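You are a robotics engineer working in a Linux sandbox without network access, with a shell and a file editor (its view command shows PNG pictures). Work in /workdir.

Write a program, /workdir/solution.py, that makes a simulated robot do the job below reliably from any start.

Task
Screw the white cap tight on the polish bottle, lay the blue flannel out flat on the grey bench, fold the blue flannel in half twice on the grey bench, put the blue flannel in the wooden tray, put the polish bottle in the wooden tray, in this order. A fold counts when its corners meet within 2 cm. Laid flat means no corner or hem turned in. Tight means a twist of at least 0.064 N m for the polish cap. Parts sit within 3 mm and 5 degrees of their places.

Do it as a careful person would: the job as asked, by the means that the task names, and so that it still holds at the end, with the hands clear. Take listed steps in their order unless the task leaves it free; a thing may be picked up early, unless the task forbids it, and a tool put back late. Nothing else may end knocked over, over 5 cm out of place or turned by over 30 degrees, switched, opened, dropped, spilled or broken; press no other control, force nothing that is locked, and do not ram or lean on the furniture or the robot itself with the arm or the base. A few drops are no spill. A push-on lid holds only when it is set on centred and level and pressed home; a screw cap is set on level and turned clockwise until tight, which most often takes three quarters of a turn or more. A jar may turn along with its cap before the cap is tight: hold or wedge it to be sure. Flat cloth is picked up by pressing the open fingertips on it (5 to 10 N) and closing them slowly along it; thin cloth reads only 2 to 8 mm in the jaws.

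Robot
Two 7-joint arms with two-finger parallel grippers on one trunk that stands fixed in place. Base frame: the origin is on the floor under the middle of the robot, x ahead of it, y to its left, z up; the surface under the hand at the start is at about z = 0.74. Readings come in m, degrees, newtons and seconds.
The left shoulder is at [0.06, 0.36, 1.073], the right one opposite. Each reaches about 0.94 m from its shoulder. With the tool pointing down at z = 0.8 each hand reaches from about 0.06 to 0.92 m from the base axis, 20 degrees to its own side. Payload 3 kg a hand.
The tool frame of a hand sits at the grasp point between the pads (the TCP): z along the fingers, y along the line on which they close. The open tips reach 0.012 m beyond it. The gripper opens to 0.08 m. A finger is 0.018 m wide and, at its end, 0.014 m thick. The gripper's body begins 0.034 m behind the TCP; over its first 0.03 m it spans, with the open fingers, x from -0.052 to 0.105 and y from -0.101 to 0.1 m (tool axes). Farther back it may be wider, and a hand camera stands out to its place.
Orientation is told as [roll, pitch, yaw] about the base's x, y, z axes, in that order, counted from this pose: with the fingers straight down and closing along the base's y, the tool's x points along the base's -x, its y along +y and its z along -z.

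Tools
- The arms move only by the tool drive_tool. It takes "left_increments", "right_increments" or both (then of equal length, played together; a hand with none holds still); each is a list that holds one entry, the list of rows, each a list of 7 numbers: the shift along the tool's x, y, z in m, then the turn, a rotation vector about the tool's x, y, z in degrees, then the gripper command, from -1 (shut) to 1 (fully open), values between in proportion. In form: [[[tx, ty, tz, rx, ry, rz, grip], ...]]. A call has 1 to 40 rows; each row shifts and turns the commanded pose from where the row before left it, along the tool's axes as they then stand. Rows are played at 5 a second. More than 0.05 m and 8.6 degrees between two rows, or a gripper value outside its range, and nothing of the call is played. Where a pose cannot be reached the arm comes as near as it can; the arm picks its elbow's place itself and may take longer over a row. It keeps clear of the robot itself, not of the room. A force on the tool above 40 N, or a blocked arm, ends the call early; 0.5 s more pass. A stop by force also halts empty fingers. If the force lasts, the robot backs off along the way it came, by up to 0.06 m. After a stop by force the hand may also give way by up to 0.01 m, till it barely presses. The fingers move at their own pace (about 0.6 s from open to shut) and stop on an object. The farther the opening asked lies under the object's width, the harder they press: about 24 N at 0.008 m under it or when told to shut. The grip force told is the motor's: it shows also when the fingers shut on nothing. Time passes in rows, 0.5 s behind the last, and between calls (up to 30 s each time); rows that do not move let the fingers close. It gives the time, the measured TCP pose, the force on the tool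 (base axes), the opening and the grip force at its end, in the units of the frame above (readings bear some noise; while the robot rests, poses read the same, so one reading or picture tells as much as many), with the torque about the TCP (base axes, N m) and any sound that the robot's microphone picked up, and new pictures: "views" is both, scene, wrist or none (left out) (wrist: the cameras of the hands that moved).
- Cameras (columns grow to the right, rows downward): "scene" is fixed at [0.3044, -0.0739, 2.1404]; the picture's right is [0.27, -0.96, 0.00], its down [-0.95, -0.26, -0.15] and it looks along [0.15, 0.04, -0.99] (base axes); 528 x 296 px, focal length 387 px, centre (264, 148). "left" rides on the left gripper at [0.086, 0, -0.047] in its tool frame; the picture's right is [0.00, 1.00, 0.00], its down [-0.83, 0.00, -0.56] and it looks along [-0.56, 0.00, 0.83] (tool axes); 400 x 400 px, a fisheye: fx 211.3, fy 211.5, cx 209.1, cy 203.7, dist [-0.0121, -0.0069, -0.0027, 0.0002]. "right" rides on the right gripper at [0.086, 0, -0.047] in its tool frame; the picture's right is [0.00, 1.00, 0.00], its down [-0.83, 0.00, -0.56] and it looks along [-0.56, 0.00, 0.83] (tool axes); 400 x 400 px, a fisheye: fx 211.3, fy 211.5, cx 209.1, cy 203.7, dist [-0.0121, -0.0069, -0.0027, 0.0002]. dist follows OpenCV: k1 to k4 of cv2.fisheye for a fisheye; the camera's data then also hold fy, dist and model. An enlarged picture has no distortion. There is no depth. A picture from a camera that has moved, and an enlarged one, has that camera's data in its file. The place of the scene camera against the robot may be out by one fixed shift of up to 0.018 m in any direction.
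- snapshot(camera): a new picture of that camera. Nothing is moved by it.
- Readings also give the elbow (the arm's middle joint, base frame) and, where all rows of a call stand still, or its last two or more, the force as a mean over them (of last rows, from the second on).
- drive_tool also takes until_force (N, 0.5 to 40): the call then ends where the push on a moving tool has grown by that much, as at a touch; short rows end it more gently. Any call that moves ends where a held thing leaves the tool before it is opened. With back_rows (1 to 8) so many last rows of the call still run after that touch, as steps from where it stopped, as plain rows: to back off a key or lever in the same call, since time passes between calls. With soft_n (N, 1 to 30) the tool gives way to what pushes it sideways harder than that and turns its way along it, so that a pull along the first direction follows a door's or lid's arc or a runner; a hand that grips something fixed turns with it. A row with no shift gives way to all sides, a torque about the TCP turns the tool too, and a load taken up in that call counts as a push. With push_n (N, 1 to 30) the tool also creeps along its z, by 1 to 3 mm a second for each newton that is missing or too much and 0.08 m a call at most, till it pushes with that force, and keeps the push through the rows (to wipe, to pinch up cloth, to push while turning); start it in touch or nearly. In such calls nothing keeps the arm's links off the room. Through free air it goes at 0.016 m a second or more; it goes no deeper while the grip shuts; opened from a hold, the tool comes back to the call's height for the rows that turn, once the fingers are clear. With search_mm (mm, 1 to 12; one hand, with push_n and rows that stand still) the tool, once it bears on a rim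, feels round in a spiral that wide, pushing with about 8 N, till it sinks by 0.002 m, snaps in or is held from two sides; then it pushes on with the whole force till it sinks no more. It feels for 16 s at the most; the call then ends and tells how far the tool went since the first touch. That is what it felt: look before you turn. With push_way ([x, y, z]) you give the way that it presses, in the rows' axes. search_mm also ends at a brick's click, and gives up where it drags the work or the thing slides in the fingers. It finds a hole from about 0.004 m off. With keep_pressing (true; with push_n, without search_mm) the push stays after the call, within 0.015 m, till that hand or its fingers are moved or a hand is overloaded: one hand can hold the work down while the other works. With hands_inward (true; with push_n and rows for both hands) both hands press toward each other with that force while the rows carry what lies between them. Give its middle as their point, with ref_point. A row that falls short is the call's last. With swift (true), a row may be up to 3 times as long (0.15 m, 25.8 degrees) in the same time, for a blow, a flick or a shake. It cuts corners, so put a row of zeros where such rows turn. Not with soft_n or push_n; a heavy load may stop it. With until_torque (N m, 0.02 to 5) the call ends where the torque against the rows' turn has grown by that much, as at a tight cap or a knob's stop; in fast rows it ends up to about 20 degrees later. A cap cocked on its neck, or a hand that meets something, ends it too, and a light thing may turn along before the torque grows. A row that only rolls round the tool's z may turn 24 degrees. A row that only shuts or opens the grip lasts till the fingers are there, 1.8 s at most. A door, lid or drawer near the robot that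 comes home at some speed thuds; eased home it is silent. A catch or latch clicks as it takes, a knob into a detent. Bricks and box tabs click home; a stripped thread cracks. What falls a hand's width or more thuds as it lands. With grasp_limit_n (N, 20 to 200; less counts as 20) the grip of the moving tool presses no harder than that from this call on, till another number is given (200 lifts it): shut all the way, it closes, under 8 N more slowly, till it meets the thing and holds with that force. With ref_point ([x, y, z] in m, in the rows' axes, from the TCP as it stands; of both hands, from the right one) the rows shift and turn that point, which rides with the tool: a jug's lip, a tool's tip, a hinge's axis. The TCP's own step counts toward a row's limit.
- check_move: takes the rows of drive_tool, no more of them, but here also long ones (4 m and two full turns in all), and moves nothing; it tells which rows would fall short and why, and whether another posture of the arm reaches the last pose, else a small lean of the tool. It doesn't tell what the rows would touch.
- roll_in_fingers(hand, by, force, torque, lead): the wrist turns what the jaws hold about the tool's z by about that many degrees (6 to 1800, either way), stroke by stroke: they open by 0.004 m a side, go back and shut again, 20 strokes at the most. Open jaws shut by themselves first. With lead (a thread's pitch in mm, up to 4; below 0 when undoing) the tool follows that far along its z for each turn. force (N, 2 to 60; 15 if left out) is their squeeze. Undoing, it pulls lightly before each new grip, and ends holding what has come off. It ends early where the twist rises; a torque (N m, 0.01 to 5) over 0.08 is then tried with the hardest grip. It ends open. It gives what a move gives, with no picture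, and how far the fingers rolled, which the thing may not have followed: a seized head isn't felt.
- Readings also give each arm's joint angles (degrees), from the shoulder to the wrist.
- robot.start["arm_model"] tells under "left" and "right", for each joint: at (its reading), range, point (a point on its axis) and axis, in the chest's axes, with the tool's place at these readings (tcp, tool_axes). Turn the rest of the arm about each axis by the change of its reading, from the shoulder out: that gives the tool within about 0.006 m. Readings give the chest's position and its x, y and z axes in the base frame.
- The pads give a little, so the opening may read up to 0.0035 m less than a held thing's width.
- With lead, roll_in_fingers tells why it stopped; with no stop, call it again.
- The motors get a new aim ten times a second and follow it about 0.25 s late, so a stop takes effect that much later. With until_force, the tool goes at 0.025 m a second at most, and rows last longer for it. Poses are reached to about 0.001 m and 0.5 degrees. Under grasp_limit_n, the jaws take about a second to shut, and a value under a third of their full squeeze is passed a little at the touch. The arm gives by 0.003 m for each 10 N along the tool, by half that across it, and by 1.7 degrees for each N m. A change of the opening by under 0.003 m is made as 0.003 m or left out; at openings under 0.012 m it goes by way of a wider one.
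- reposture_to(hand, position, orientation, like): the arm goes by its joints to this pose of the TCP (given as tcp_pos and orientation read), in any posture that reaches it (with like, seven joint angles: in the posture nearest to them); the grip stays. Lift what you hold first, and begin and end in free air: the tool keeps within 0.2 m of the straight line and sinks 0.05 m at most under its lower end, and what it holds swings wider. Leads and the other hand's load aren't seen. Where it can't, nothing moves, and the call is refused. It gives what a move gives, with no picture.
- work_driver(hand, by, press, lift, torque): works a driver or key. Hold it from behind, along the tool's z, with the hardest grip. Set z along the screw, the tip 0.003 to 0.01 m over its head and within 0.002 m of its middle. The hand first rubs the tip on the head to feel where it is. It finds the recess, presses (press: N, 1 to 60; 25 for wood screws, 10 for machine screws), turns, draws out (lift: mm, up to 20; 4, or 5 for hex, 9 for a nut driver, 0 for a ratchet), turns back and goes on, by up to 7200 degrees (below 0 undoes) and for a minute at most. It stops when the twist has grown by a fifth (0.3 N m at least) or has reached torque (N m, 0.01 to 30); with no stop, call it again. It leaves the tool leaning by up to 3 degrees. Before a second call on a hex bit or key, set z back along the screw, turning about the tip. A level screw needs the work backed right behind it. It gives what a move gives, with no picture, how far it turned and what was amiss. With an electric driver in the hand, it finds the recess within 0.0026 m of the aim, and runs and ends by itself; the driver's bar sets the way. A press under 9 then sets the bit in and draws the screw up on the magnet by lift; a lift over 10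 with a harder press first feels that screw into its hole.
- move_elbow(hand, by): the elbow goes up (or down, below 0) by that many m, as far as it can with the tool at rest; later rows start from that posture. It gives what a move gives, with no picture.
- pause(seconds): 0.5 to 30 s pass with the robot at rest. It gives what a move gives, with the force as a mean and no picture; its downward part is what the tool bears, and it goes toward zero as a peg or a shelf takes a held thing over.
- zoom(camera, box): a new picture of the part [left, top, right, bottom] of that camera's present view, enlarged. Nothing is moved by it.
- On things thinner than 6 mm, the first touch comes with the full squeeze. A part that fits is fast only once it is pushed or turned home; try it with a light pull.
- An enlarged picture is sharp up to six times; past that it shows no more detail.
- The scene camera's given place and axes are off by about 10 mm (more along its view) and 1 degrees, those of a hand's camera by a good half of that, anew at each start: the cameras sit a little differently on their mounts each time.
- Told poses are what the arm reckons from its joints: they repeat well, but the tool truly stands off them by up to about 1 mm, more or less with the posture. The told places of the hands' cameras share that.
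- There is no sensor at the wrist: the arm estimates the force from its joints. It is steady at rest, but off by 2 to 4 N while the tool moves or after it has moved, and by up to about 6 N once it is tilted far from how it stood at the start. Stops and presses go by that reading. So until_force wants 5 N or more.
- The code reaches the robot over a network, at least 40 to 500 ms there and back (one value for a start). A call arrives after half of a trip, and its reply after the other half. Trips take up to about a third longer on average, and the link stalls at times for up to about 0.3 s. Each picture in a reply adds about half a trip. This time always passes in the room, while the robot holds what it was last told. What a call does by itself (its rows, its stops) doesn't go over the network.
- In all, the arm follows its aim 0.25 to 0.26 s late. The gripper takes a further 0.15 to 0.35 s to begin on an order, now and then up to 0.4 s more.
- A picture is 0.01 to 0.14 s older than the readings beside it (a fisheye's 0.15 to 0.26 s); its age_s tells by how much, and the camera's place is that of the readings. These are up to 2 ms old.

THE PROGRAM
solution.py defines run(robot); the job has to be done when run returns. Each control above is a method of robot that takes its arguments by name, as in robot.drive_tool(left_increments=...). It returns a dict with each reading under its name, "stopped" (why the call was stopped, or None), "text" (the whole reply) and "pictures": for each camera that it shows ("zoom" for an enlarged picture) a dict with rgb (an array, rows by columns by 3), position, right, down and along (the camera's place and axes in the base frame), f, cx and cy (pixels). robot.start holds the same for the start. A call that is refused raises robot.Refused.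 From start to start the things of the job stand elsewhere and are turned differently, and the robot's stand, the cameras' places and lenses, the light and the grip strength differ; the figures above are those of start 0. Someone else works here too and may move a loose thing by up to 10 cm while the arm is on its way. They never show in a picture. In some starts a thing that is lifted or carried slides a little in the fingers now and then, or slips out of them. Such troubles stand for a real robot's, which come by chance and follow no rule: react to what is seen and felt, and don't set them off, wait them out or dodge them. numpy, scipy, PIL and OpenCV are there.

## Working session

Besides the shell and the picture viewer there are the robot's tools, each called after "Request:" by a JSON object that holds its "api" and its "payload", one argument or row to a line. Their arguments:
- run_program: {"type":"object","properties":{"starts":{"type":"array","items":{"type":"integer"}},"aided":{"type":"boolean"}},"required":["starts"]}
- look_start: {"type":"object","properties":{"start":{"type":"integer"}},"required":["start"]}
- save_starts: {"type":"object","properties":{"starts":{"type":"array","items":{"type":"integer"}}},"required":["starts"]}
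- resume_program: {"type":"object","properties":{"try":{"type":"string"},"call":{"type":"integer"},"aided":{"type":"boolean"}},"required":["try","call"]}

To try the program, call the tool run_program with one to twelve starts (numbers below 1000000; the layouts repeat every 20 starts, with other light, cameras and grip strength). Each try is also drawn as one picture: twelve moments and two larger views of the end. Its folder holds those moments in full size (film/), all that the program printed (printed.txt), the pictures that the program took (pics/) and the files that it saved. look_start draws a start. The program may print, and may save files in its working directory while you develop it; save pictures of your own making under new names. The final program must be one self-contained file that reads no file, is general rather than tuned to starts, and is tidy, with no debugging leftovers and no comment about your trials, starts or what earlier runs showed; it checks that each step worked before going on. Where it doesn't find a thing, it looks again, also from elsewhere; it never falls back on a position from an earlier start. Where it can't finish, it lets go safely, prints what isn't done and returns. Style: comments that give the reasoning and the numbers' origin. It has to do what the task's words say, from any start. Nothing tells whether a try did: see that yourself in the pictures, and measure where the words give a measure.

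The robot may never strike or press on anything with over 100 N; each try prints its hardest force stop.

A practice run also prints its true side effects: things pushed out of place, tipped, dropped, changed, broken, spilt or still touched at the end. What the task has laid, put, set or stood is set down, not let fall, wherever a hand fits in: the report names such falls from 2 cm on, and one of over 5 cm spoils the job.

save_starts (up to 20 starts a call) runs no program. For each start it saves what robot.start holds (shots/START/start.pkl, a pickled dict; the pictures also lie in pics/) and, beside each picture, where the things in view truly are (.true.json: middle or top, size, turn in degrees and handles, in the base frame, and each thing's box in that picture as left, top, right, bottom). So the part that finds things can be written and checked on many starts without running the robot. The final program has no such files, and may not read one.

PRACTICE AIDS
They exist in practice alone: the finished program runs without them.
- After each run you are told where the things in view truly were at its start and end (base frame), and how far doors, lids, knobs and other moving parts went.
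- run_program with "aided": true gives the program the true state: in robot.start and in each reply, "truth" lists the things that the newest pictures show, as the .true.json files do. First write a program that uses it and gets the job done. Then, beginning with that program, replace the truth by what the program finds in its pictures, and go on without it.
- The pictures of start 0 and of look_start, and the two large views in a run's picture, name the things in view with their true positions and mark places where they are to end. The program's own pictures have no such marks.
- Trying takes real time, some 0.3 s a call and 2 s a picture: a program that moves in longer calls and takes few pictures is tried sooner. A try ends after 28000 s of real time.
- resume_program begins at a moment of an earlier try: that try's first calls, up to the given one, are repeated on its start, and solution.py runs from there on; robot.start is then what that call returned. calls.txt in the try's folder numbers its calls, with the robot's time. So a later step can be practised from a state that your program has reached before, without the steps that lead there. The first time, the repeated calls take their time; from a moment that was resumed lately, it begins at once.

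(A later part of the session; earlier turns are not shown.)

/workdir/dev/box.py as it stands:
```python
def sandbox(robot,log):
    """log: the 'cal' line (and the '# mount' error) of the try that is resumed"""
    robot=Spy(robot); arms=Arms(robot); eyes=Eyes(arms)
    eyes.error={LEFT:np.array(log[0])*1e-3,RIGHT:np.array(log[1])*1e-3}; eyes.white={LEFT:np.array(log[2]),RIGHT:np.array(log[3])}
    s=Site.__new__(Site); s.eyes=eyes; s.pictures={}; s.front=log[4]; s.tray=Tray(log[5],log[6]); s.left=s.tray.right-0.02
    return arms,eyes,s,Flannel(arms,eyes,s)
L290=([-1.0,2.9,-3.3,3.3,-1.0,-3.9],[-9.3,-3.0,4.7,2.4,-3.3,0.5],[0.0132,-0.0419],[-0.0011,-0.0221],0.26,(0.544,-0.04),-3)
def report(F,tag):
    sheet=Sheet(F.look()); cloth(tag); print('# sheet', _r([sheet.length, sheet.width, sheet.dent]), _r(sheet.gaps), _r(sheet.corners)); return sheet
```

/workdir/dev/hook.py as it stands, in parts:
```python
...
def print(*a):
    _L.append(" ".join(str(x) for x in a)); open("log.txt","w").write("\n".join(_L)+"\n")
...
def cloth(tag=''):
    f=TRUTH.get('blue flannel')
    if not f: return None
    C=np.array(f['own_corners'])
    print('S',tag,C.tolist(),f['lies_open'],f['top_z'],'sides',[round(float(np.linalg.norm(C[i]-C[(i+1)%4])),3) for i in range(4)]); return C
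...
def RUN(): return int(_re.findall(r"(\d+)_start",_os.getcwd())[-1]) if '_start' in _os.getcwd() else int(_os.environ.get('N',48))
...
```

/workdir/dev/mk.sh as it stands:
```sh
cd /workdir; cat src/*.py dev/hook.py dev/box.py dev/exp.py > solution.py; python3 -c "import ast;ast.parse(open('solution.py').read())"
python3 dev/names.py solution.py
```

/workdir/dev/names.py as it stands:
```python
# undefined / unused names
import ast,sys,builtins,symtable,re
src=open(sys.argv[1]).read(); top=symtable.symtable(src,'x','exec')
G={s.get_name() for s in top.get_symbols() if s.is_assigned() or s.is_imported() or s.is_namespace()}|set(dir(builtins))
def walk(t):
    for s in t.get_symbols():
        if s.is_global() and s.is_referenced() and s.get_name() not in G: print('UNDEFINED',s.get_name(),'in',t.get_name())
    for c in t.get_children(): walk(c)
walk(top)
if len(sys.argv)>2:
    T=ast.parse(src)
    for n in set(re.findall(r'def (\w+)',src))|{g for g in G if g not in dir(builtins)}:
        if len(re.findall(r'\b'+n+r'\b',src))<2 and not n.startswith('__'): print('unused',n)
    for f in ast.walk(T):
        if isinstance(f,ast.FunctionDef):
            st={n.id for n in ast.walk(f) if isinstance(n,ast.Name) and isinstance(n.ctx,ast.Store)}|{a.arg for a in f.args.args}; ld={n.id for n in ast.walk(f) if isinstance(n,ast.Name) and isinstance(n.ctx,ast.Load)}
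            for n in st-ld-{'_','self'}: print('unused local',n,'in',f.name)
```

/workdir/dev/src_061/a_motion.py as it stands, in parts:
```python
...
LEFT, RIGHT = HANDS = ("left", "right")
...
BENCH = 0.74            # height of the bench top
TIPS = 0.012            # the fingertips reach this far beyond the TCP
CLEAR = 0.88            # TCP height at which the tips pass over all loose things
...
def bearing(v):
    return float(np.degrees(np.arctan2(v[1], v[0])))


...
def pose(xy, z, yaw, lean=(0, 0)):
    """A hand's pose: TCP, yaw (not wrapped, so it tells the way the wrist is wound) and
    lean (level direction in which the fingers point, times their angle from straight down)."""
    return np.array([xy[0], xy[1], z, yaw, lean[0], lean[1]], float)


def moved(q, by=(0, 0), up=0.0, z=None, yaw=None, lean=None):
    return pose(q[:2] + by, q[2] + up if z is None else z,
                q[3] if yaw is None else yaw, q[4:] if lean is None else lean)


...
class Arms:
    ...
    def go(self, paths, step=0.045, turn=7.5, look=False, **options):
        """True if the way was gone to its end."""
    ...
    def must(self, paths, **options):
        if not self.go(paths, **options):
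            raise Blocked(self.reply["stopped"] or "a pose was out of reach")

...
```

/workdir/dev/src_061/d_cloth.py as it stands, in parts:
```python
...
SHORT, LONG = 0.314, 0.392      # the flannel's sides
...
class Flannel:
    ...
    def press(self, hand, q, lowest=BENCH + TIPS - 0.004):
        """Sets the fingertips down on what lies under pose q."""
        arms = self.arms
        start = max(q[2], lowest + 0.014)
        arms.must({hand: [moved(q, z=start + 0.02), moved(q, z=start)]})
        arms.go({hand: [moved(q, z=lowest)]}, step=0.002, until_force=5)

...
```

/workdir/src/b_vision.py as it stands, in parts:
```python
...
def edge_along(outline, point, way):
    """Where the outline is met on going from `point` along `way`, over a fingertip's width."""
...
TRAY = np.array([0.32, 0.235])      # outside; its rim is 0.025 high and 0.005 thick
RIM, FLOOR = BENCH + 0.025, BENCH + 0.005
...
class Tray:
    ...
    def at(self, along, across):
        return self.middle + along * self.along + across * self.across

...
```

```bash
cd /workdir; cat > dev/exp.py <<'EOF'
def by_press(F,sheet,span,mode,inside,push,zt=0.812,out=0.004,tilt=2):
    arms,tray=F.arms,F.site.tray; hand=RIGHT
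    room=TRAY/2-0.005; along=-(room[0]-LONG/4-0.018)
    edge=edge_along(sheet.outline,sheet.middle,sheet.left); inward=-sheet.left
    q=pose(edge+inward*(span/2-out-TIPS*np.sin(np.radians(tilt))),BENCH+TIPS+0.004,bearing(sheet.ahead),inward*tilt)
    arms.must({hand:[(moved(q,z=0.93),span),moved(q,up=0.04),moved(q,up=0.015)]},turn=8.4)
    arms.go({hand:[moved(q,up=-0.008)]},step=0.002,until_force=5); cloth('touch')
    here,count=arms.pose[hand],int(span/0.004)
    arms.go({hand:[None]*4+[(moved(here,inward*span/2*np.clip((k-1)/count,0,1-0.007/span)),span*max(0,1-k/count)) for k in range(1,count+2)]+[None]*2},push_n=14); cloth('shut')
    arms.must({hand:[moved(arms.pose[hand],up=0.02,lean=(0,0))]}); cloth('scoop')
    here=arms.pose[hand]
    mid=pose(tray.at(along,-room[1]+inside),zt,bearing(tray.along))
    arms.must({hand:[moved(here,0.15*(mid-here)[:2],z=zt-0.01),mid]},step=0.012,look=True); cloth('half')
    arms.must({hand:[moved(mid,z=0.772)]},step=0.008,look=True); cloth('down')
    if mode=='A':
        arms.go({hand:[moved(mid,z=0.755)]},step=0.002,until_force=5)
        arms.go({hand:[None,pose(tray.at(along,room[1]-0.02-(span-out)),arms.pose[hand][2],mid[3])]},step=0.008,push_n=push,look=True); cloth('drawn')
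        end=moved(arms.pose[hand],up=0.01)
        arms.must({hand:[end]+[(moved(end,tray.across*0.02*k/4),0.036*k/4) for k in range(1,5)]+[None]*2+[moved(end,tray.across*0.02,z=CLEAR)]},step=0.02)
    else:
        end=arms.pose[hand]
        arms.must({hand:[(moved(end,tray.across*0.02*k/4),0.036*k/4) for k in range(1,5)]+[None]*2+[moved(end,tray.across*0.02,z=0.82)]},step=0.02,look=True); cloth('freed')
        q=moved(end,-0.003*tray.across,z=0.78,yaw=end[3]+90)
        arms.must({hand:[(moved(q,z=0.82),0.08)]},turn=20)
        F.press(hand,q,FLOOR+TIPS-0.004)
        arms.go({hand:[None,pose(tray.at(along,room[1]-0.02-(span-out)),arms.pose[hand][2],q[3])]},step=0.008,push_n=push,look=True); cloth('drawn')
        arms.must({hand:[moved(arms.pose[hand],z=CLEAR)]})
    F.middle,F.radius=tray.at(along,0),0.15
def run(robot):
    arms,eyes,site,F=sandbox(robot,L290); n=RUN()
    try:
        F.middle,F.radius=np.array([0.49,-0.27]),0.15
        sheet=report(F,'fold2')
        v={70:(0.046,'A',0.06,4),71:(0.046,'B',0.06,4)}.get(n,(0.046,'B',0.06,4)); print('# variant',v)
        by_press(F,sheet,*v)
        report(F,'tray'); print('# tray',TRUTH.get('wooden tray'))
    except Failed as e: print('FAILED',e)
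EOF
sh dev/mk.sh; BOX=2 N=70 python3 dev/mock.py 290 FAILED Not '# trouble' | tail -3;  BOX=2 N=71 python3 dev/mock.py 290 FAILED Not '# trouble' | tail -3
```

```text
290 t=38
Traceback (most recent call last):
  File "/workdir/dev/mock.py", line 85, in <module>
    S['run'](R); print(START,'t=%.0f'%R.t)
    ~~~~~~~~^^^
  File "solution.py", line 1678, in run
    by_press(F,sheet,*v)
    ~~~~~~~~^^^^^^^^^^^^
  File "solution.py", line 1667, in by_press
    arms.must({hand:[(moved(q,z=0.82),0.08)]},turn=20)
    ~~~~~~~~~^^^^^^^^^^^^^^^^^^^^^^^^^^^^^^^^^^^^^^^^^
  File "solution.py", line 198, in must
    if not self.go(paths, **options):
           ~~~~~~~^^^^^^^^^^^^^^^^^^
  File "solution.py", line 188, in go
    reply = self.note(self.robot.drive_tool(**part, **options))
                      ~~~~~~~~~~~~~~~~~~~~~^^^^^^^^^^^^^^^^^^^
  File "solution.py", line 1618, in call
    t0=_time.time(); r=getattr(s.r,name)(**kw); s.n+=1; _see(r)
                       ~~~~~~~~~~~~~~~~~^^^^^^
  File "/workdir/dev/mock.py", line 46, in drive_tool
    r=np.array(r); assert np.linalg.norm(r[:3])<=.05 and abs(r[6])<=1+1e-9 and (np.linalg.norm(r[3:6])<=8.6 or (np.linalg.norm(np.r_[r[:3]*100,r[3:5]])<1e-3 and abs(r[5])<=24)),r
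                          ^^^^^^^^^^^^^^^^^^^^^^^^^^^^^^^^^^^^^^^^^^^^^^^^^^^^^^^^^^^^^^^^^^^^^^^^^^^^^^^^^^^^^^^^^^^^^^^^^^^^^^^^^^^^^^^^^^^^^^^^^^^^^^^^^^^^^^^^^^^^^^^^^^^^^^
AssertionError: [ 4.07287706e-18 -4.60000000e-03  0.00000000e+00  0.00000000e+00
  0.00000000e+00 -1.80000000e+01  1.00000000e+00]
```

Request:
{"api": "resume_program", "payload": {
  "try": "055_start290",
  "call": 113,
  "aided": true
}}

```text
start 290: the program ran to its end; ended at 305 s after 14 calls; force stops 0; side effects: none; picture: runs/070_start290/film.png
truly, at the start (base frame, m): polish bottle middle [0.317, 0.033, 0.792], turned -2.0 degrees; polish cap middle [0.322, -0.068, 0.748], turned -65.0 degrees; blue flannel middle [0.526, -0.468, 0.763], its own corners [[0.434, -0.427, 0.75], [0.52, -0.465, 0.741], [0.678, -0.508, 0.741], [0.493, -0.341, 0.741]], 29% lying open; grey bench top [0.695, 0.068, 0.74], turned -90.0 degrees; care tray top [0.544, -0.04, 0.745], turned -93.0 degrees; white power plug middle [0.413, 0.131, 0.745], turned -168.0 degrees; black power plug middle [0.463, 0.138, 0.745], turned -170.0 degrees; orange patch plug middle [0.363, 0.172, 0.746], turned -160.0 degrees; wooden tray middle [0.544, -0.04, 0.752], turned -93.0 degrees; white power lead middle [0.413, 0.24, 0.742]; blue patch plug middle [0.313, 0.255, 0.746], turned -162.0 degrees; orange patch lead middle [0.363, 0.275, 0.743]; black power lead middle [0.463, 0.29, 0.742]
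truly, at the end (base frame, m): polish bottle middle [0.317, 0.033, 0.792], turned -2.0 degrees; polish cap middle [0.322, -0.068, 0.748], turned -65.0 degrees; blue flannel middle [0.513, -0.042, 0.749], its own corners [[0.607, -0.12, 0.749], [0.605, -0.121, 0.759], [0.617, -0.09, 0.756], [0.604, -0.117, 0.746]], 26% lying open; grey bench top [0.695, 0.068, 0.74], turned -90.0 degrees; care tray top [0.544, -0.04, 0.745], turned -93.0 degrees; blue patch plug middle [0.313, 0.615, 0.746], turned -162.0 degrees; orange patch lead middle [0.363, 0.595, 0.743]; black power lead middle [0.413, 0.58, 0.742]; white power lead middle [0.463, 0.63, 0.742]; orange patch plug middle [0.363, 0.492, 0.746], turned -160.0 degrees; white power plug middle [0.463, 0.521, 0.745], turned -168.0 degrees; blue patch lead middle [0.313, 0.435, 0.743]; black power plug middle [0.413, 0.428, 0.745], turned -170.0 degrees; black power plug middle [0.463, 0.442, 0.745], turned -170.0 degrees; orange patch plug middle [0.363, 0.378, 0.746], turned -160.0 degrees; wooden tray middle [0.544, -0.04, 0.752], turned -93.0 degrees
```

Request:
{"api": "resume_program", "payload": {
  "try": "055_start290",
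  "call": 113,
  "aided": true
}}

```text
start 290: the program ran to its end; ended at 295 s after 11 calls; force stops 0; side effects: none; picture: runs/071_start290/film.png
truly, at the start (base frame, m): polish bottle middle [0.317, 0.033, 0.792], turned -2.0 degrees; polish cap middle [0.322, -0.068, 0.748], turned -65.0 degrees; blue flannel middle [0.526, -0.468, 0.763], its own corners [[0.434, -0.427, 0.75], [0.52, -0.465, 0.741], [0.678, -0.508, 0.741], [0.493, -0.341, 0.741]], 29% lying open; grey bench top [0.695, 0.068, 0.74], turned -90.0 degrees; care tray top [0.544, -0.04, 0.745], turned -93.0 degrees; white power plug middle [0.413, 0.131, 0.745], turned -168.0 degrees; black power plug middle [0.463, 0.138, 0.745], turned -170.0 degrees; orange patch plug middle [0.363, 0.172, 0.746], turned -160.0 degrees; wooden tray middle [0.544, -0.04, 0.752], turned -93.0 degrees; white power lead middle [0.413, 0.24, 0.742]; blue patch plug middle [0.313, 0.255, 0.746], turned -162.0 degrees; orange patch lead middle [0.363, 0.275, 0.743]; black power lead middle [0.463, 0.29, 0.742]
truly, at the end (base frame, m): polish bottle middle [0.317, 0.033, 0.792], turned -2.0 degrees; blue flannel middle [0.506, -0.134, 0.755], its own corners [[0.593, -0.211, 0.744], [0.591, -0.214, 0.751], [0.604, -0.19, 0.77], [0.59, -0.205, 0.741]], 24% lying open; grey bench top [0.695, 0.068, 0.74], turned -90.0 degrees; care tray top [0.544, -0.04, 0.745], turned -93.0 degrees; wooden tray middle [0.544, -0.04, 0.752], turned -93.0 degrees; black power plug middle [0.463, 0.138, 0.745], turned -170.0 degrees; white power plug middle [0.413, 0.131, 0.745], turned -168.0 degrees; blue patch plug middle [0.313, 0.615, 0.746], turned -162.0 degrees; orange patch lead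 middle [0.363, 0.595, 0.743]; black power lead middle [0.413, 0.58, 0.742]; white power lead middle [0.463, 0.63, 0.742]; orange patch plug middle [0.363, 0.492, 0.746], turned -160.0 degrees; white power plug middle [0.463, 0.521, 0.745], turned -168.0 degrees; orange patch plug middle [0.363, 0.172, 0.746], turned -160.0 degrees; blue patch lead middle [0.313, 0.435, 0.743]; black power plug middle [0.413, 0.428, 0.745], turned -170.0 degrees
```

```bash
cd /workdir; python3 dev/st.py '07[01]*' '.' '.'
```

```text
== 070_start290
 fold2   0.26 top21 z3,11,11,1 (4,-5) (1,-12) (1,-6) at (586,-346) MAX 15 w79.5
  # sheet [0.199, 0.161, 0.001] [0.002, 0.003, 0.001, 0.003] [[0.396, -0.193], [0.391, -0.353], [0.588, -0.357], [0.596, -0.195]]
  # variant (0.046, 'A', 0.06, 4)
 touch   0.26 top21 z3,11,12,1 (4,-5) (1,-12) (1,-6) at (586,-346) MAX 15 w45.5
 shut    0.23 top27 z3,11,12,1 (3,-5) (-1,-12) (0,-6) at (580,-351) MAX 15 w10.4
 scoop   0.23 top59 z3,14,10,1 (4,-5) (0,-10) (9,9) at (580,-354) MAX 21 w3.8
 half    0.21 top93 z4,11,22,1 (3,-5) (0,-10) (13,15) at (591,-207) MAX 30 w3.8
 down    0.21 top62 z4,11,30,1 (3,-7) (0,-11) (13,14) at (591,-205) MAX 34 w3.8
 drawn   0.25 top49 z9,19,18,6 (3,-3) (1,-3) (12,28) at (604,-120) MAX 33 w4.1
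 tray    0.26 top31 z9,19,16,6 (3,-3) (1,-4) (13,27) at (604,-117) MAX 33 w36.5
  # sheet [0.203, 0.161, 0.005] [0.0, 0.003, 0.008, 0.007] [[0.416, 0.033], [0.408, -0.12], [0.618, -0.123], [0.611, 0.047]]
  # tray {'name': 'wooden tray', 'centre': [0.544, -0.04, 0.752], 'size': [0.235, 0.32, 0.025], 'yaw': -93.0, 'tilt': 0, 'foot_top_z': [0.74, 0.765]}
== 071_start290
 fold2   0.26 top21 z3,11,11,1 (4,-5) (1,-12) (1,-6) at (586,-346) MAX 15 w79.5
  # sheet [0.199, 0.161, 0.001] [0.001, 0.003, 0.001, 0.003] [[0.395, -0.193], [0.392, -0.353], [0.588, -0.356], [0.596, -0.195]]
  # variant (0.046, 'B', 0.06, 4)
 touch   0.26 top21 z3,11,11,1 (4,-5) (1,-12) (1,-6) at (586,-346) MAX 15 w45.5
 shut    0.24 top26 z3,11,12,1 (4,-5) (0,-13) (1,-7) at (580,-350) MAX 16 w10.1
 scoop   0.23 top62 z3,14,10,1 (4,-4) (0,-10) (9,10) at (580,-354) MAX 22 w3.8
 half    0.2 top91 z4,11,22,1 (3,-5) (0,-10) (14,15) at (590,-207) MAX 30 w3.8
 down    0.21 top63 z4,11,30,1 (3,-6) (1,-10) (14,15) at (590,-205) MAX 35 w3.8
 freed   0.24 top35 z4,11,30,1 (3,-6) (1,-9) (14,15) at (590,-205) MAX 35 w36.5
  FAILED a move was refused: row 1 steps farther than a row can; nothing moved
```

```bash
cd /workdir; cat > dev/exp.py <<'EOF'
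def by_spine(F,sheet,span,tilt,push,zt=0.812,out=0.006):
    arms,tray=F.arms,F.site.tray; hand=RIGHT
    room=TRAY/2-0.005; along=-(room[0]-LONG/4-0.018)
    edge=edge_along(sheet.outline,sheet.middle,sheet.left); inward=-sheet.left
    s,c=np.sin(np.radians(tilt)),np.cos(np.radians(tilt))
    q=pose(edge+inward*(span/2*c-out-TIPS*s),BENCH+TIPS+0.004+span/2*s,bearing(sheet.ahead),inward*tilt)
    arms.must({hand:[(moved(q,z=0.93),span),moved(q,up=0.04),moved(q,up=0.015)]},turn=8.4)
    arms.go({hand:[moved(q,up=-0.008)]},step=0.002,until_force=5); cloth('touch')
    here,count=arms.pose[hand],int(span/0.004)
    arms.go({hand:[None]*4+[(moved(here,inward*span/2*np.clip((k-1)/count,0,1-0.007/span)),span*max(0,1-k/count)) for k in range(1,count+2)]+[None]*2},push_n=push,look=True); cloth('shut')
    arms.must({hand:[moved(arms.pose[hand],up=0.02,lean=(0,0))]},look=True); cloth('scoop')
    here=arms.pose[hand]
    end=pose(tray.at(along,room[1]-0.02-0.8*(span-out)),0.77,bearing(tray.along)); way=(end-here)[:2]
    arms.must({hand:[moved(here,0.08*way,z=zt),moved(end,-0.55*way,z=zt)]},step=0.012); cloth('half')
    arms.must({hand:[moved(end,-0.35*way,z=zt)]},step=0.012); cloth('65')
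    arms.must({hand:[moved(end,-0.2*way,z=zt-0.005)]},step=0.012); cloth('80')
    arms.must({hand:[end]},step=0.012,look=True); cloth('down')
    arms.must({hand:[(moved(end,tray.across*0.02*k/4),0.036*k/4) for k in range(1,5)]+[None]*2+[moved(end,tray.across*0.02,z=CLEAR)]},step=0.02)
    F.middle,F.radius=tray.at(along,0),0.15
def run(robot):
    arms,eyes,site,F=sandbox(robot,L290); n=RUN()
    try:
        F.middle,F.radius=np.array([0.49,-0.27]),0.15
        sheet=report(F,'fold2')
        v={72:(0.03,2,14),73:(0.024,2,14),74:(0.03,16,7)}.get(n,(0.03,16,7)); print('# variant',v)
        by_spine(F,sheet,*v)
        report(F,'tray')
    except Failed as e: print('FAILED',e)
EOF
sh dev/mk.sh; BOX=2 N=74 python3 dev/mock.py 290 FAILED Not '# trouble' | tail -3
```

```text
290 t=34
```

Request:
{"api": "resume_program", "payload": {
  "try": "055_start290",
  "call": 113,
  "aided": true
}}

```text
start 290: the program ran to its end; ended at 305 s after 14 calls; force stops 0; side effects: none; picture: runs/072_start290/film.png
truly, at the start (base frame, m): polish bottle middle [0.317, 0.033, 0.792], turned -2.0 degrees; polish cap middle [0.322, -0.068, 0.748], turned -65.0 degrees; blue flannel middle [0.526, -0.468, 0.763], its own corners [[0.434, -0.427, 0.75], [0.52, -0.465, 0.741], [0.678, -0.508, 0.741], [0.493, -0.341, 0.741]], 29% lying open; grey bench top [0.695, 0.068, 0.74], turned -90.0 degrees; care tray top [0.544, -0.04, 0.745], turned -93.0 degrees; white power plug middle [0.413, 0.131, 0.745], turned -168.0 degrees; black power plug middle [0.463, 0.138, 0.745], turned -170.0 degrees; orange patch plug middle [0.363, 0.172, 0.746], turned -160.0 degrees; wooden tray middle [0.544, -0.04, 0.752], turned -93.0 degrees; white power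 lead middle [0.413, 0.24, 0.742]; blue patch plug middle [0.313, 0.255, 0.746], turned -162.0 degrees; orange patch lead middle [0.363, 0.275, 0.743]; black power lead middle [0.463, 0.29, 0.742]
truly, at the end (base frame, m): polish bottle middle [0.317, 0.033, 0.792], turned -2.0 degrees; polish cap middle [0.322, -0.068, 0.748], turned -65.0 degrees; blue flannel middle [0.505, -0.008, 0.749], its own corners [[0.586, -0.098, 0.749], [0.585, -0.099, 0.758], [0.598, -0.081, 0.758], [0.583, -0.095, 0.746]], 27% lying open; grey bench top [0.695, 0.068, 0.74], turned -90.0 degrees; care tray top [0.543, -0.027, 0.745], turned -94.0 degrees; blue patch plug middle [0.313, 0.615, 0.746], turned -162.0 degrees; orange patch lead middle [0.363, 0.595, 0.743]; black power lead middle [0.413, 0.58, 0.742]; white power lead middle [0.463, 0.63, 0.742]; orange patch plug middle [0.363, 0.492, 0.746], turned -160.0 degrees; white power plug middle [0.463, 0.521, 0.745], turned -168.0 degrees; blue patch lead middle [0.313, 0.435, 0.743]; black power plug middle [0.413, 0.428, 0.745], turned -170.0 degrees; black power plug middle [0.463, 0.442, 0.745], turned -170.0 degrees; orange patch plug middle [0.363, 0.378, 0.746], turned -160.0 degrees; wooden tray middle [0.543, -0.027, 0.752], turned -94.0 degrees
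```

Request:
{"api": "resume_program", "payload": {
  "try": "055_start290",
  "call": 113,
  "aided": true
}}

```text
start 290: the program ran to its end; ended at 301 s after 14 calls; force stops 0; side effects: none; picture: runs/073_start290/film.png
truly, at the start (base frame, m): polish bottle middle [0.317, 0.033, 0.792], turned -2.0 degrees; polish cap middle [0.322, -0.068, 0.748], turned -65.0 degrees; blue flannel middle [0.526, -0.468, 0.763], its own corners [[0.434, -0.427, 0.75], [0.52, -0.465, 0.741], [0.678, -0.508, 0.741], [0.493, -0.341, 0.741]], 29% lying open; grey bench top [0.695, 0.068, 0.74], turned -90.0 degrees; care tray top [0.544, -0.04, 0.745], turned -93.0 degrees; white power plug middle [0.413, 0.131, 0.745], turned -168.0 degrees; black power plug middle [0.463, 0.138, 0.745], turned -170.0 degrees; orange patch plug middle [0.363, 0.172, 0.746], turned -160.0 degrees; wooden tray middle [0.544, -0.04, 0.752], turned -93.0 degrees; white power lead middle [0.413, 0.24, 0.742]; blue patch plug middle [0.313, 0.255, 0.746], turned -162.0 degrees; orange patch lead middle [0.363, 0.275, 0.743]; black power lead middle [0.463, 0.29, 0.742]
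truly, at the end (base frame, m): polish bottle middle [0.317, 0.033, 0.792], turned -2.0 degrees; polish cap middle [0.322, -0.068, 0.748], turned -65.0 degrees; blue flannel middle [0.505, -0.002, 0.749], its own corners [[0.592, -0.085, 0.748], [0.588, -0.09, 0.757], [0.59, -0.086, 0.758], [0.589, -0.082, 0.746]], 26% lying open; grey bench top [0.695, 0.068, 0.74], turned -90.0 degrees; care tray top [0.544, -0.023, 0.745], turned -94.0 degrees; blue patch plug middle [0.313, 0.615, 0.746], turned -162.0 degrees; orange patch lead middle [0.363, 0.595, 0.743]; black power lead middle [0.413, 0.58, 0.742]; white power lead middle [0.463, 0.63, 0.742]; orange patch plug middle [0.363, 0.492, 0.746], turned -160.0 degrees; white power plug middle [0.463, 0.521, 0.745], turned -168.0 degrees; blue patch lead middle [0.313, 0.435, 0.743]; black power plug middle [0.413, 0.428, 0.745], turned -170.0 degrees; black power plug middle [0.463, 0.442, 0.745], turned -170.0 degrees; orange patch plug middle [0.363, 0.378, 0.746], turned -160.0 degrees; wooden tray middle [0.544, -0.023, 0.752], turned -94.0 degrees
```

Request:
{"api": "resume_program", "payload": {
  "try": "055_start290",
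  "call": 113,
  "aided": true
}}

```text
start 290: the program ran to its end; ended at 302 s after 14 calls; force stops 0; side effects: none; picture: runs/074_start290/film.png
truly, at the start (base frame, m): polish bottle middle [0.317, 0.033, 0.792], turned -2.0 degrees; polish cap middle [0.322, -0.068, 0.748], turned -65.0 degrees; blue flannel middle [0.526, -0.468, 0.763], its own corners [[0.434, -0.427, 0.75], [0.52, -0.465, 0.741], [0.678, -0.508, 0.741], [0.493, -0.341, 0.741]], 29% lying open; grey bench top [0.695, 0.068, 0.74], turned -90.0 degrees; care tray top [0.544, -0.04, 0.745], turned -93.0 degrees; white power plug middle [0.413, 0.131, 0.745], turned -168.0 degrees; black power plug middle [0.463, 0.138, 0.745], turned -170.0 degrees; orange patch plug middle [0.363, 0.172, 0.746], turned -160.0 degrees; wooden tray middle [0.544, -0.04, 0.752], turned -93.0 degrees; white power lead middle [0.413, 0.24, 0.742]; blue patch plug middle [0.313, 0.255, 0.746], turned -162.0 degrees; orange patch lead middle [0.363, 0.275, 0.743]; black power lead middle [0.463, 0.29, 0.742]
truly, at the end (base frame, m): polish bottle middle [0.317, 0.033, 0.792], turned -2.0 degrees; polish cap middle [0.322, -0.068, 0.748], turned -65.0 degrees; blue flannel middle [0.505, -0.013, 0.749], its own corners [[0.585, -0.104, 0.748], [0.582, -0.107, 0.759], [0.594, -0.088, 0.756], [0.582, -0.102, 0.746]], 26% lying open; grey bench top [0.695, 0.068, 0.74], turned -90.0 degrees; care tray top [0.543, -0.027, 0.745], turned -94.0 degrees; blue patch plug middle [0.313, 0.615, 0.746], turned -162.0 degrees; orange patch lead middle [0.363, 0.595, 0.743]; black power lead middle [0.413, 0.58, 0.742]; white power lead middle [0.463, 0.63, 0.742]; orange patch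 plug middle [0.363, 0.492, 0.746], turned -160.0 degrees; white power plug middle [0.463, 0.521, 0.745], turned -168.0 degrees; blue patch lead middle [0.313, 0.435, 0.743]; black power plug middle [0.413, 0.428, 0.745], turned -170.0 degrees; black power plug middle [0.463, 0.442, 0.745], turned -170.0 degrees; orange patch plug middle [0.363, 0.378, 0.746], turned -160.0 degrees; wooden tray middle [0.543, -0.027, 0.752], turned -94.0 degrees
```

```bash
cd /workdir; python3 dev/st.py '07[234]*' '.' 'variant'
```

```text
== 074_start290
 fold2   0.26 top21 z3,11,11,1 (4,-5) (1,-12) (1,-6) at (586,-346) MAX 15 w79.5
  # variant (0.03, 16, 7)
 touch   0.26 top21 z3,11,11,1 (4,-5) (1,-12) (1,-6) at (586,-346) MAX 15 w30.2
 shut    0.25 top28 z3,13,9,1 (4,-4) (1,-9) (9,9) at (586,-347) MAX 20 w4.1
 scoop   0.24 top42 z3,14,9,1 (3,-4) (0,-8) (8,9) at (585,-341) MAX 19 w3.8
 half    0.22 top76 z3,13,7,1 (4,-5) (0,-10) (13,10) at (579,-229) MAX 24 w3.8
 65      0.19 top74 z39,48,29,35 (3,1) (0,12) (13,12) at (583,-160) MAX 23 w3.8
 80      0.22 top69 z8,19,18,6 (3,-3) (0,-5) (13,17) at (585,-142) MAX 25 w3.8
 down    0.25 top35 z8,19,17,6 (3,-3) (0,-5) (13,16) at (584,-113) MAX 24 w3.8
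 tray    0.26 top27 z8,19,16,6 (3,-2) (0,-5) (12,14) at (582,-102) MAX 22 w35.7
== 072_start290
 fold2   0.26 top21 z3,11,11,1 (4,-5) (1,-12) (1,-6) at (586,-346) MAX 15 w79.5
  # variant (0.03, 2, 14)
 touch   0.27 top21 z3,11,12,1 (4,-4) (1,-12) (1,-6) at (586,-346) MAX 15 w30.2
 shut    0.24 top39 z3,13,11,1 (4,-4) (0,-10) (4,2) at (588,-342) MAX 15 w6.4
 scoop   0.23 top44 z3,13,10,1 (4,-4) (0,-10) (6,4) at (588,-341) MAX 15 w5.2
 half    0.22 top79 z3,12,7,1 (4,-4) (0,-9) (10,8) at (579,-231) MAX 20 w5.2
 65      0.22 top75 z10,18,33,4 (5,-7) (3,-13) (13,3) at (582,-180) MAX 31 w5.2
 80      0.21 top69 z10,19,19,6 (3,-3) (2,-4) (15,15) at (582,-144) MAX 24 w5.2
 down    0.24 top49 z9,18,19,6 (4,-3) (2,-4) (15,15) at (584,-112) MAX 24 w5.2
 tray    0.27 top26 z9,18,18,6 (3,-3) (2,-4) (15,14) at (583,-95) MAX 23 w36.2
== 073_start290
 fold2   0.26 top21 z3,11,11,1 (4,-5) (1,-12) (1,-6) at (586,-346) MAX 15 w79.5
  # variant (0.024, 2, 14)
 touch   0.26 top21 z3,11,11,1 (4,-4) (1,-12) (1,-6) at (586,-346) MAX 15 w24.4
 shut    0.25 top27 z3,10,11,1 (4,-4) (0,-12) (1,-6) at (584,-342) MAX 15 w3.8
 scoop   0.24 top34 z3,10,12,1 (4,-4) (0,-12) (0,-6) at (584,-341) MAX 15 w3.8
 half    0.23 top76 z2,7,9,1 (4,-5) (-1,-13) (1,-9) at (582,-224) MAX 14 w3.8
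 65      0.19 top75 z33,42,43,29 (3,-1) (-1,-3) (2,0) at (584,-157) MAX 14 w3.8
 80      0.22 top70 z8,17,18,6 (3,-3) (0,-8) (1,-5) at (587,-135) MAX 13 w3.8
 down    0.24 top36 z8,17,18,6 (3,-3) (-1,-8) (1,-5) at (590,-103) MAX 13 w3.8
 tray    0.26 top24 z8,17,18,6 (3,-3) (-1,-8) (1,-4) at (589,-82) MAX 13 w35.7
```

```bash
cd /workdir; grep -n "tucked =" src/d_cloth.py; for s in 960 961 962 963 969 971 973; do python3 dev/st.py "060_start$s" 'look|flat|fold_once' 'sheet|trouble' | cut -c1-150 | head -24; done
```

```text
271:            tucked = np.any((sheet.gaps > 0.011) & (sheet.points > 148)) or sheet.gaps.max() > 0.03
== 060_start960
 look    0.3 top61 z1,1,5,2 0-3 (-45,-93) 1-2 (-131,43) w80.1
  # sheet [0.201, 0.174, 0.025] [0.005, 0.058, 0.009, 0.017] [173.0, 139.0, 172.0, 155.0] [[0.505, -0.208], [0.383, -0.418], [0.666, -0.37], [0.623, -
 look    0.99 top8 z1,1,6,1 sides 313 390 298 391 w33.9
  # sheet [0.389, 0.311, 0.004] [0.004, 0.008, 0.005, 0.012] [128.0, 139.0, 100.0, 131.0] [[0.328, -0.175], [0.296, -0.483], [0.688, -0.53], [0.71, -0
 look    1.0 top8 z1,1,6,1 sides 313 390 302 393 w80.1
  # sheet [0.394, 0.309, 0.004] [0.002, 0.006, 0.004, 0.009] [102.0, 116.0, 86.0, 118.0] [[0.351, -0.183], [0.328, -0.489], [0.723, -0.527], [0.74, -0
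 flat    1.0 top8 z1,1,6,1 sides 313 390 302 393 w80.1
 fold_once 0.5 top8 z1,5,1,1 0-3 (-6,7) 1-2 (1,5) w30.4
  # sheet [0.196, 0.316, 0.002] [0.006, 0.006, 0.001, 0.0] [[0.34, -0.188], [0.335, -0.507], [0.53, -0.507], [0.536, -0.196]]
  # sheet [0.315, 0.195, 0.002] [0.008, 0.001, 0.0, 0.005] [[0.336, -0.215], [0.357, -0.409], [0.664, -0.386], [0.656, -0.192]]
  # sheet [0.157, 0.199, 0.001] [0.004, 0.001, 0.001, 0.0] [[0.552, -0.159], [0.497, -0.354], [0.647, -0.399], [0.702, -0.21]]
  # trouble the bottle is not where it was
  # trouble the bottle is not where it was
  # trouble the bottle is not where it was
  # trouble the bottle is not where it was
  FAILED the bottle could not be moved
== 060_start961
 look    0.26 top81 z2,1,2,2 (-76,-138) (43,-188) (170,-122) at (541,-248) MAX 246 w80.1
  # sheet [0.181, 0.184, 0.032] [0.025, 0.079, 0.006, 0.082] [166.0, 142.0, 177.0, 171.0] [[0.588, -0.204], [0.465, -0.518], [0.71, -0.342], [0.625, -
 look    0.37 top52 z1,13,1,2 0-3 (30,-192) 1-2 (-116,-173) w33.9
  # sheet [0.182, 0.272, 0.034] [0.065, 0.003, 0.073, 0.015] [109.0, 152.0, 148.0, 105.0] [[0.405, -0.133], [0.499, -0.441], [0.513, -0.521], [0.699, 
 look    0.98 top22 z2,1,7,1 sides 310 391 295 377 w34.2
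  # sheet [0.386, 0.311, 0.003] [0.003, 0.006, 0.009, 0.017] [123.0, 127.0, 102.0, 122.0] [[0.374, -0.109], [0.337, -0.416], [0.725, -0.464], [0.752, 
 flat    0.98 top22 z2,1,7,1 sides 310 391 295 377 w34.2
 fold_once 0.51 top7 z2,4,1,1 0-3 (-2,8) 1-2 (2,5) w29.4
  # sheet [0.195, 0.316, 0.002] [0.003, 0.005, 0.001, 0.001] [[0.341, -0.132], [0.339, -0.449], [0.534, -0.449], [0.536, -0.135]]
  # sheet [0.315, 0.195, 0.003] [0.007, 0.0, 0.001, 0.004] [[0.341, -0.146], [0.351, -0.34], [0.662, -0.332], [0.66, -0.137]]
  113 fold_again:1079 t268+4.4(5) l[0.357, -0.161, 0.852][3, 0, -89] w43 (row 16: the arm would meet the other arm; short by 0.016 m and 0.0 degrees)
  # trouble a pose was out of reach
  # sheet [0.315, 0.195, 0.003] [0.007, 0.0, 0.001, 0.003] [[0.341, -0.146], [0.351, -0.341], [0.662, -0.332], [0.66, -0.137]]
  121 fold_again:1079 t288+4.4(5) l[0.36, -0.162, 0.85][3, 0, -88] w43.5 (row 16: the arm would meet the other arm; short by 0.013 m and 0.0 degrees)
  # trouble a pose was out of reach
  # sheet [0.315, 0.195, 0.003] [0.006, 0.0, 0.001, 0.004] [[0.34, -0.146], [0.351, -0.34], [0.662, -0.332], [0.66, -0.136]]
  129 fold_again:1079 t309+4.7(5) l[0.358, -0.163, 0.851][3, 0, -88] w43 (row 16: the arm would meet the other arm; short by 0.012 m and 0.0 degrees)
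  # trouble a pose was out of reach
  130 let_go:788 t311+1.5(1) l[0.358, -0.163, 0.863][3, 0, -88] w39.6 F[ (row 1: the arm would meet the other arm; short by 0.008 m and 0.0 degrees)
  131 park:205 t312+0.9(1) l[0.358, -0.163, 0.863][3, 0, -88] w39.6 F[1, (row 1: the arm would meet the other arm; short by 0.033 m and 0.0 degrees)
  FAILED a pose was out of reach
  132 run:1471 t313+1.5(1) l[0.358, -0.163, 0.863][3, 0, -88] w79.5 F[1, (row 1: the arm would meet the other arm; short by 0.043 m and 0.0 degrees)
== 060_start962
  # trouble the cap is not where it was
 look    0.3 top70 z1,1,1,1 0-3 (-25,-154) 1-2 (-135,-65) w80.0
  # sheet [0.194, 0.198, 0.029] [0.003, 0.074, 0.014, 0.061] [164.0, 147.0, 177.0, 174.0] [[0.582, -0.186], [0.551, -0.51], [0.773, -0.264], [0.603, -
 look    0.39 top63 z1,1,1,4 0-3 (50,-218) 1-2 (-111,-138) w33.9
  # sheet [0.318, 0.142, 0.022] [0.037, 0.079, 0.059, 0.008] [158.0, 163.0, 162.0, 177.0] [[0.479, -0.094], [0.476, -0.049], [0.556, -0.486], [0.735, 
 look    0.99 top12 z7,1,6,9 sides 314 392 304 383 w33.9
  # sheet [0.39, 0.312, 0.003] [0.002, 0.005, 0.004, 0.008] [109.0, 121.0, 100.0, 118.0] [[0.406, -0.036], [0.375, -0.343], [0.768, -0.388], [0.787, -
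 flat    0.99 top12 z7,1,6,9 sides 314 392 304 383 w33.9
 fold_once 0.52 top11 z11,4,1,1 0-3 (-4,5) 1-2 (1,5) w30.4
  # sheet [0.196, 0.315, 0.002] [0.001, 0.006, 0.001, 0.0] [[0.387, -0.064], [0.379, -0.382], [0.576, -0.382], [0.581, -0.07]]
  # sheet [0.315, 0.195, 0.002] [0.007, 0.0, 0.0, 0.001] [[0.367, -0.075], [0.373, -0.272], [0.684, -0.27], [0.687, -0.076]]
  132 fold_again:1079 t309+3.9(5) l[0.384, -0.095, 0.844][3, 0, -90] w44 (row 14: the arm would meet the other arm; short by 0.006 m and 0.0 degrees)
  # trouble a pose was out of reach
  # sheet [0.316, 0.196, 0.002] [0.007, 0.0, 0.0, 0.001] [[0.368, -0.075], [0.374, -0.271], [0.685, -0.27], [0.688, -0.075]]
  140 fold_again:1079 t328+3.6(5) l[0.386, -0.095, 0.845][3, 0, -90] w44 (row 14: the arm would meet the other arm; short by 0.006 m and 0.0 degrees)
  # trouble a pose was out of reach
  # sheet [0.315, 0.196, 0.003] [0.007, 0.0, 0.0, 0.001] [[0.367, -0.075], [0.373, -0.271], [0.684, -0.271], [0.687, -0.075]]
  148 fold_again:1079 t349+3.7(5) l[0.385, -0.095, 0.848][3, 0, -90] w44 (row 14: the arm would meet the other arm; short by 0.009 m and 0.0 degrees)
  # trouble a pose was out of reach
  # sheet [0.315, 0.195, 0.002] [0.006, 0.0, 0.0, 0.001] [[0.367, -0.077], [0.373, -0.272], [0.684, -0.271], [0.687, -0.076]]
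  FAILED a fold of the flannel has not come out even
== 060_start963
 look    0.29 top75 z1,1,1,2 (-35,-121) (62,-153) (202,-130) at (571,-128) MAX 240 w80.0
  # sheet [0.217, 0.171, 0.027] [0.0, 0.076, 0.005, 0.02] [180.0, 136.0, 153.0, 171.0] [[0.595, -0.128], [0.501, -0.402], [0.765, -0.247], [0.738, -0.
 look    0.99 top15 z1,1,6,1 sides 314 394 292 377 w34.0
  # sheet [0.393, 0.311, 0.005] [0.003, 0.007, 0.004, 0.022] [132.0, 144.0, 104.0, 172.0] [[0.43, -0.037], [0.4, -0.344], [0.8, -0.383], [0.813, -0.06
 look    0.99 top13 z1,1,6,1 sides 314 393 291 379 w79.8
  # sheet [0.392, 0.309, 0.004] [0.001, 0.004, 0.002, 0.021] [105.0, 107.0, 93.0, 161.0] [[0.441, -0.038], [0.423, -0.344], [0.815, -0.377], [0.831, -
  90 hang_and_lay:847 t188+1.6(6) r[0.774, -0.115, 0.795][-20, 11, -120] (row 4: joint 2, 7 at its end (1 is at the shoulder); short by 0.006 m and 8.
  # trouble a pose was out of reach
 look    0.93 top33 z1,1,5,1 sides 318 397 249 378 w39.8
  # sheet [0.371, 0.307, 0.019] [0.003, 0.006, 0.015, 0.004] [108.0, 118.0, 100.0, 166.0] [[0.457, -0.035], [0.428, -0.35], [0.828, -0.376], [0.797, -
 look    0.97 top22 z1,1,5,4 sides 318 396 274 388 w79.8
  # sheet [0.387, 0.306, 0.015] [0.003, 0.005, 0.006, 0.01] [101.0, 102.0, 101.0, 159.0] [[0.449, -0.036], [0.438, -0.349], [0.836, -0.362], [0.824, -
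 look    0.99 top9 z1,1,6,9 sides 317 393 301 392 w0.0
  # sheet [0.389, 0.312, 0.007] [0.002, 0.004, 0.005, 0.002] [102.0, 102.0, 94.0, 149.0] [[0.455, -0.032], [0.44, -0.345], [0.832, -0.367], [0.84, -0.
 flat    0.99 top9 z1,1,6,9 sides 317 393 301 392 w0.0
 fold_once 0.5 top13 z13,5,1,1 0-3 (-3,8) 1-2 (-1,6) w30.2
  # sheet [0.195, 0.318, 0.002] [0.002, 0.005, 0.001, 0.001] [[0.436, -0.05], [0.44, -0.372], [0.634, -0.367], [0.632, -0.054]]
  # sheet [0.316, 0.195, 0.003] [0.006, 0.0, 0.001, 0.001] [[0.407, -0.09], [0.448, -0.28], [0.753, -0.228], [0.725, -0.034]]
  133 fold_again:1079 t294+4.1(5) l[0.426, -0.104, 0.848][3, 0, -80] w44 (row 14: the arm would meet the other arm; short by 0.012 m and 0.0 degrees)
  # trouble a pose was out of reach
  # sheet [0.316, 0.195, 0.003] [0.005, 0.0, 0.001, 0.0] [[0.408, -0.09], [0.449, -0.279], [0.753, -0.226], [0.725, -0.032]]
  141 fold_again:1079 t312+3.7(5) l[0.428, -0.105, 0.843][3, 0, -80] w44 (row 14: the arm would meet the other arm; short by 0.007 m and 0.0 degrees)
  # trouble a pose was out of reach
== 060_start969
 look    0.3 top70 z1,1,1,4 0-3 (-42,-108) 1-2 (-152,11) w80.0
  # sheet [0.199, 0.172, 0.03] [0.002, 0.082, 0.011, 0.037] [171.0, 136.0, 155.0, 173.0] [[0.608, -0.185], [0.403, -0.426], [0.732, -0.327], [0.659, -
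 look    0.99 top7 z1,1,6,2 sides 313 392 305 390 w34.0
  # sheet [0.389, 0.309, 0.002] [0.002, 0.005, 0.006, 0.007] [112.0, 122.0, 91.0, 111.0] [[0.387, -0.1], [0.354, -0.404], [0.748, -0.455], [0.765, -0.
 look    0.99 top8 z1,1,6,2 sides 312 391 307 391 w79.6
  # sheet [0.392, 0.308, 0.002] [0.001, 0.004, 0.005, 0.006] [101.0, 121.0, 90.0, 110.0] [[0.403, -0.11], [0.38, -0.413], [0.773, -0.456], [0.789, -0.
 flat    0.99 top8 z1,1,6,2 sides 312 391 307 391 w79.6
 fold_once 0.51 top6 z3,4,1,1 0-3 (-5,8) 1-2 (0,9) w29.7
  # sheet [0.195, 0.315, 0.002] [0.003, 0.007, 0.001, 0.001] [[0.39, -0.119], [0.384, -0.439], [0.58, -0.437], [0.583, -0.127]]
  # sheet [0.315, 0.194, 0.003] [0.008, 0.001, 0.0, 0.003] [[0.37, -0.131], [0.378, -0.326], [0.687, -0.324], [0.691, -0.131]]
  106 gather:995 t266+1.7(2) l[0.386, -0.157, 0.83][3, 0, -90] w43.7 F[0 (row 1: the arm would meet the other arm; short by 0.014 m and 0.0 degrees)
  # trouble a pose was out of reach
  # sheet [0.315, 0.195, 0.003] [0.008, 0.0, 0.0, 0.003] [[0.37, -0.131], [0.378, -0.326], [0.687, -0.324], [0.691, -0.13]]
  115 gather:995 t290+1.8(2) l[0.386, -0.154, 0.834][3, 0, -90] w43.7 F[ (row 1: the arm would meet the other arm; short by 0.018 m and 0.0 degrees)
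  # trouble a pose was out of reach
  # sheet [0.315, 0.194, 0.003] [0.008, 0.001, 0.0, 0.003] [[0.37, -0.132], [0.378, -0.326], [0.687, -0.324], [0.691, -0.13]]
  123 fold_again:1079 t311+4.5(4) l[0.387, -0.139, 0.859][3, 0, -90] w43 (row 15: the arm would meet the other arm; short by 0.026 m and 0.0 degrees)
  # trouble a pose was out of reach
  124 let_go:788 t312+1.6(2) l[0.387, -0.139, 0.869][3, 0, -90] w39.6 F[ (row 1: the arm would meet the other arm; short by 0.01 m and 0.0 degrees)
  125 park:205 t313+0.9(1) l[0.387, -0.139, 0.869][3, 0, -90] w39.6 F[0, (row 1: the arm would meet the other arm; short by 0.03 m and 0.0 degrees)
  FAILED a pose was out of reach
  126 run:1471 t315+1.5(1) l[0.387, -0.139, 0.869][3, 0, -90] w79.6 F[0, (row 1: the arm would meet the other arm; short by 0.04 m and 0.0 degrees)
== 060_start971
 look    0.24 top64 z1,2,46,1 (-75,-141) (19,-168) (90,-133) at (608,-183) MAX 171 w79.9
  # sheet [0.293, 0.104, 0.03] [0.096, 0.02, 0.033, 0.078] [139.0, 139.0, 163.0, 148.0] [[0.599, -0.475], [0.578, -0.402], [0.776, -0.246], [0.57, -0.
 look    0.54 top39 z1,2,1,1 0-3 (106,-308) 1-2 (-6,-387) w34.0
  # sheet [0.187, 0.349, 0.018] [0.036, 0.007, 0.01, 0.017] [108.0, 112.0, 172.0, 160.0] [[0.582, -0.072], [0.608, -0.459], [0.801, -0.435], [0.763, -
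 look    0.72 top34 z9,1,1,20 sides 243 338 215 305 w34.0
  # sheet [0.264, 0.336, 0.008] [0.0, 0.007, 0.023, 0.006] [111.0, 96.0, 147.0, 152.0] [[0.505, -0.114], [0.449, -0.455], [0.728, -0.478], [0.751, -0.
  # trouble the flannel is not in both hands
 look    0.29 top62 z1,-44,3,31 0-3 (-42,-11) 1-2 (-137,66) w40.2
  # sheet [0.234, 0.153, 0.019] [0.037, 0.045, 0.005, 0.024] [172.0, 172.0, 91.0, 160.0] [[0.474, -0.021], [0.355, -0.116], [0.523, -0.275], [0.649, -
 look    0.58 top31 z1,18,5,13 0-3 (-158,276) 1-2 (185,322) w34.0
  # sheet [0.225, 0.335, 0.034] [0.084, 0.0, 0.041, 0.001] [131.0, 107.0, 131.0, 174.0] [[0.692, 0.013], [0.499, -0.403], [0.757, -0.535], [0.748, -0.
 look    0.57 top31 z1,19,1,13 0-3 (-154,276) 1-2 (168,313) w0.0
  # sheet [0.222, 0.332, 0.028] [0.065, 0.009, 0.046, 0.0] [156.0, 117.0, 134.0, 171.0] [[0.679, -0.005], [0.51, -0.396], [0.763, -0.532], [0.755, -0.
 look    0.59 top31 z1,12,2,13 0-3 (-155,267) 1-2 (182,307) w79.7
  # sheet [0.234, 0.329, 0.033] [0.069, 0.008, 0.045, 0.002] [119.0, 109.0, 121.0, 172.0] [[0.74, -0.011], [0.551, -0.397], [0.824, -0.528], [0.815, -
 look    0.61 top26 z1,13,2,13 0-3 (-232,217) 1-2 (82,349) w33.8
  # sheet [0.231, 0.342, 0.031] [0.063, 0.008, 0.049, 0.004] [109.0, 106.0, 147.0, 170.0] [[0.582, 0.004], [0.537, -0.406], [0.844, -0.444], [0.714, -
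  FAILED the flannel is not laid flat
== 060_start973
 look    0.26 top68 z1,1,2,2 (-59,-111) (30,-160) (176,-136) at (568,-139) MAX 236 w80.0
  # sheet [0.186, 0.184, 0.024] [0.007, 0.055, 0.02, 0.026] [177.0, 141.0, 142.0, 166.0] [[0.57, -0.153], [0.5, -0.374], [0.762, -0.256], [0.63, -0.08
 look    0.69 top35 z23,1,2,4 0-3 (-350,-16) 1-2 (-348,91) w33.8
  # sheet [0.375, 0.231, 0.033] [0.013, 0.018, 0.02, 0.054] [167.0, 120.0, 176.0, 147.0] [[0.474, -0.096], [0.415, -0.253], [0.807, -0.329], [0.83, -0
 look    0.55 top51 z7,1,1,26 0-3 (8,301) 1-2 (-126,142) w33.8
  # sheet [0.225, 0.298, 0.014] [0.009, 0.002, 0.016, 0.019] [121.0, 176.0, 116.0, 168.0] [[0.499, -0.183], [0.62, -0.427], [0.808, -0.407], [0.745, -
 look    0.58 top38 z7,1,1,20 0-3 (0,277) 1-2 (-122,136) w80.0
  # sheet [0.24, 0.298, 0.017] [0.008, 0.007, 0.002, 0.014] [112.0, 175.0, 154.0, 137.0] [[0.562, -0.189], [0.68, -0.431], [0.89, -0.41], [0.815, -0.0
 look    0.6 top38 z8,1,1,18 0-3 (-13,281) 1-2 (-108,152) w34.3
  # sheet [0.241, 0.301, 0.022] [0.035, 0.002, 0.002, 0.009] [115.0, 160.0, 179.0, 128.0] [[0.461, -0.124], [0.593, -0.379], [0.785, -0.344], [0.733, 
 look    0.95 top19 z1,1,2,5 sides 276 380 311 370 w33.8
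  # sheet [0.379, 0.309, 0.009] [0.001, 0.006, 0.006, 0.027] [120.0, 119.0, 120.0, 117.0] [[0.425, -0.091], [0.418, -0.399], [0.784, -0.395], [0.817, 
 look    0.98 top14 z5,1,2,6 sides 275 381 311 385 w80.0
  # sheet [0.392, 0.308, 0.004] [0.002, 0.005, 0.009, 0.025] [105.0, 118.0, 125.0, 117.0] [[0.452, -0.082], [0.445, -0.391], [0.832, -0.391], [0.849, 
 flat    0.98 top14 z5,1,2,6 sides 275 381 311 385 w80.0
 fold_once 0.5 top19 z6,1,4,11 0-3 (11,21) 1-2 (2,-9) w30.4
  # sheet [0.194, 0.312, 0.003] [0.005, 0.005, 0.001, 0.002] [[0.435, -0.078], [0.435, -0.39], [0.627, -0.391], [0.632, -0.078]]
  # sheet [0.314, 0.193, 0.002] [0.002, 0.003, 0.006, 0.001] [[0.424, -0.089], [0.427, -0.284], [0.739, -0.283], [0.739, -0.091]]
  # sheet [0.16, 0.197, 0.003] [0.001, 0.004, 0.009, 0.005] [[0.608, -0.083], [0.605, -0.279], [0.771, -0.276], [0.763, -0.078]]
  # trouble the bottle is not where it was
  # trouble the bottle is not where it was
  # trouble the bottle is not where it was
  # trouble the bottle is not where it was
```

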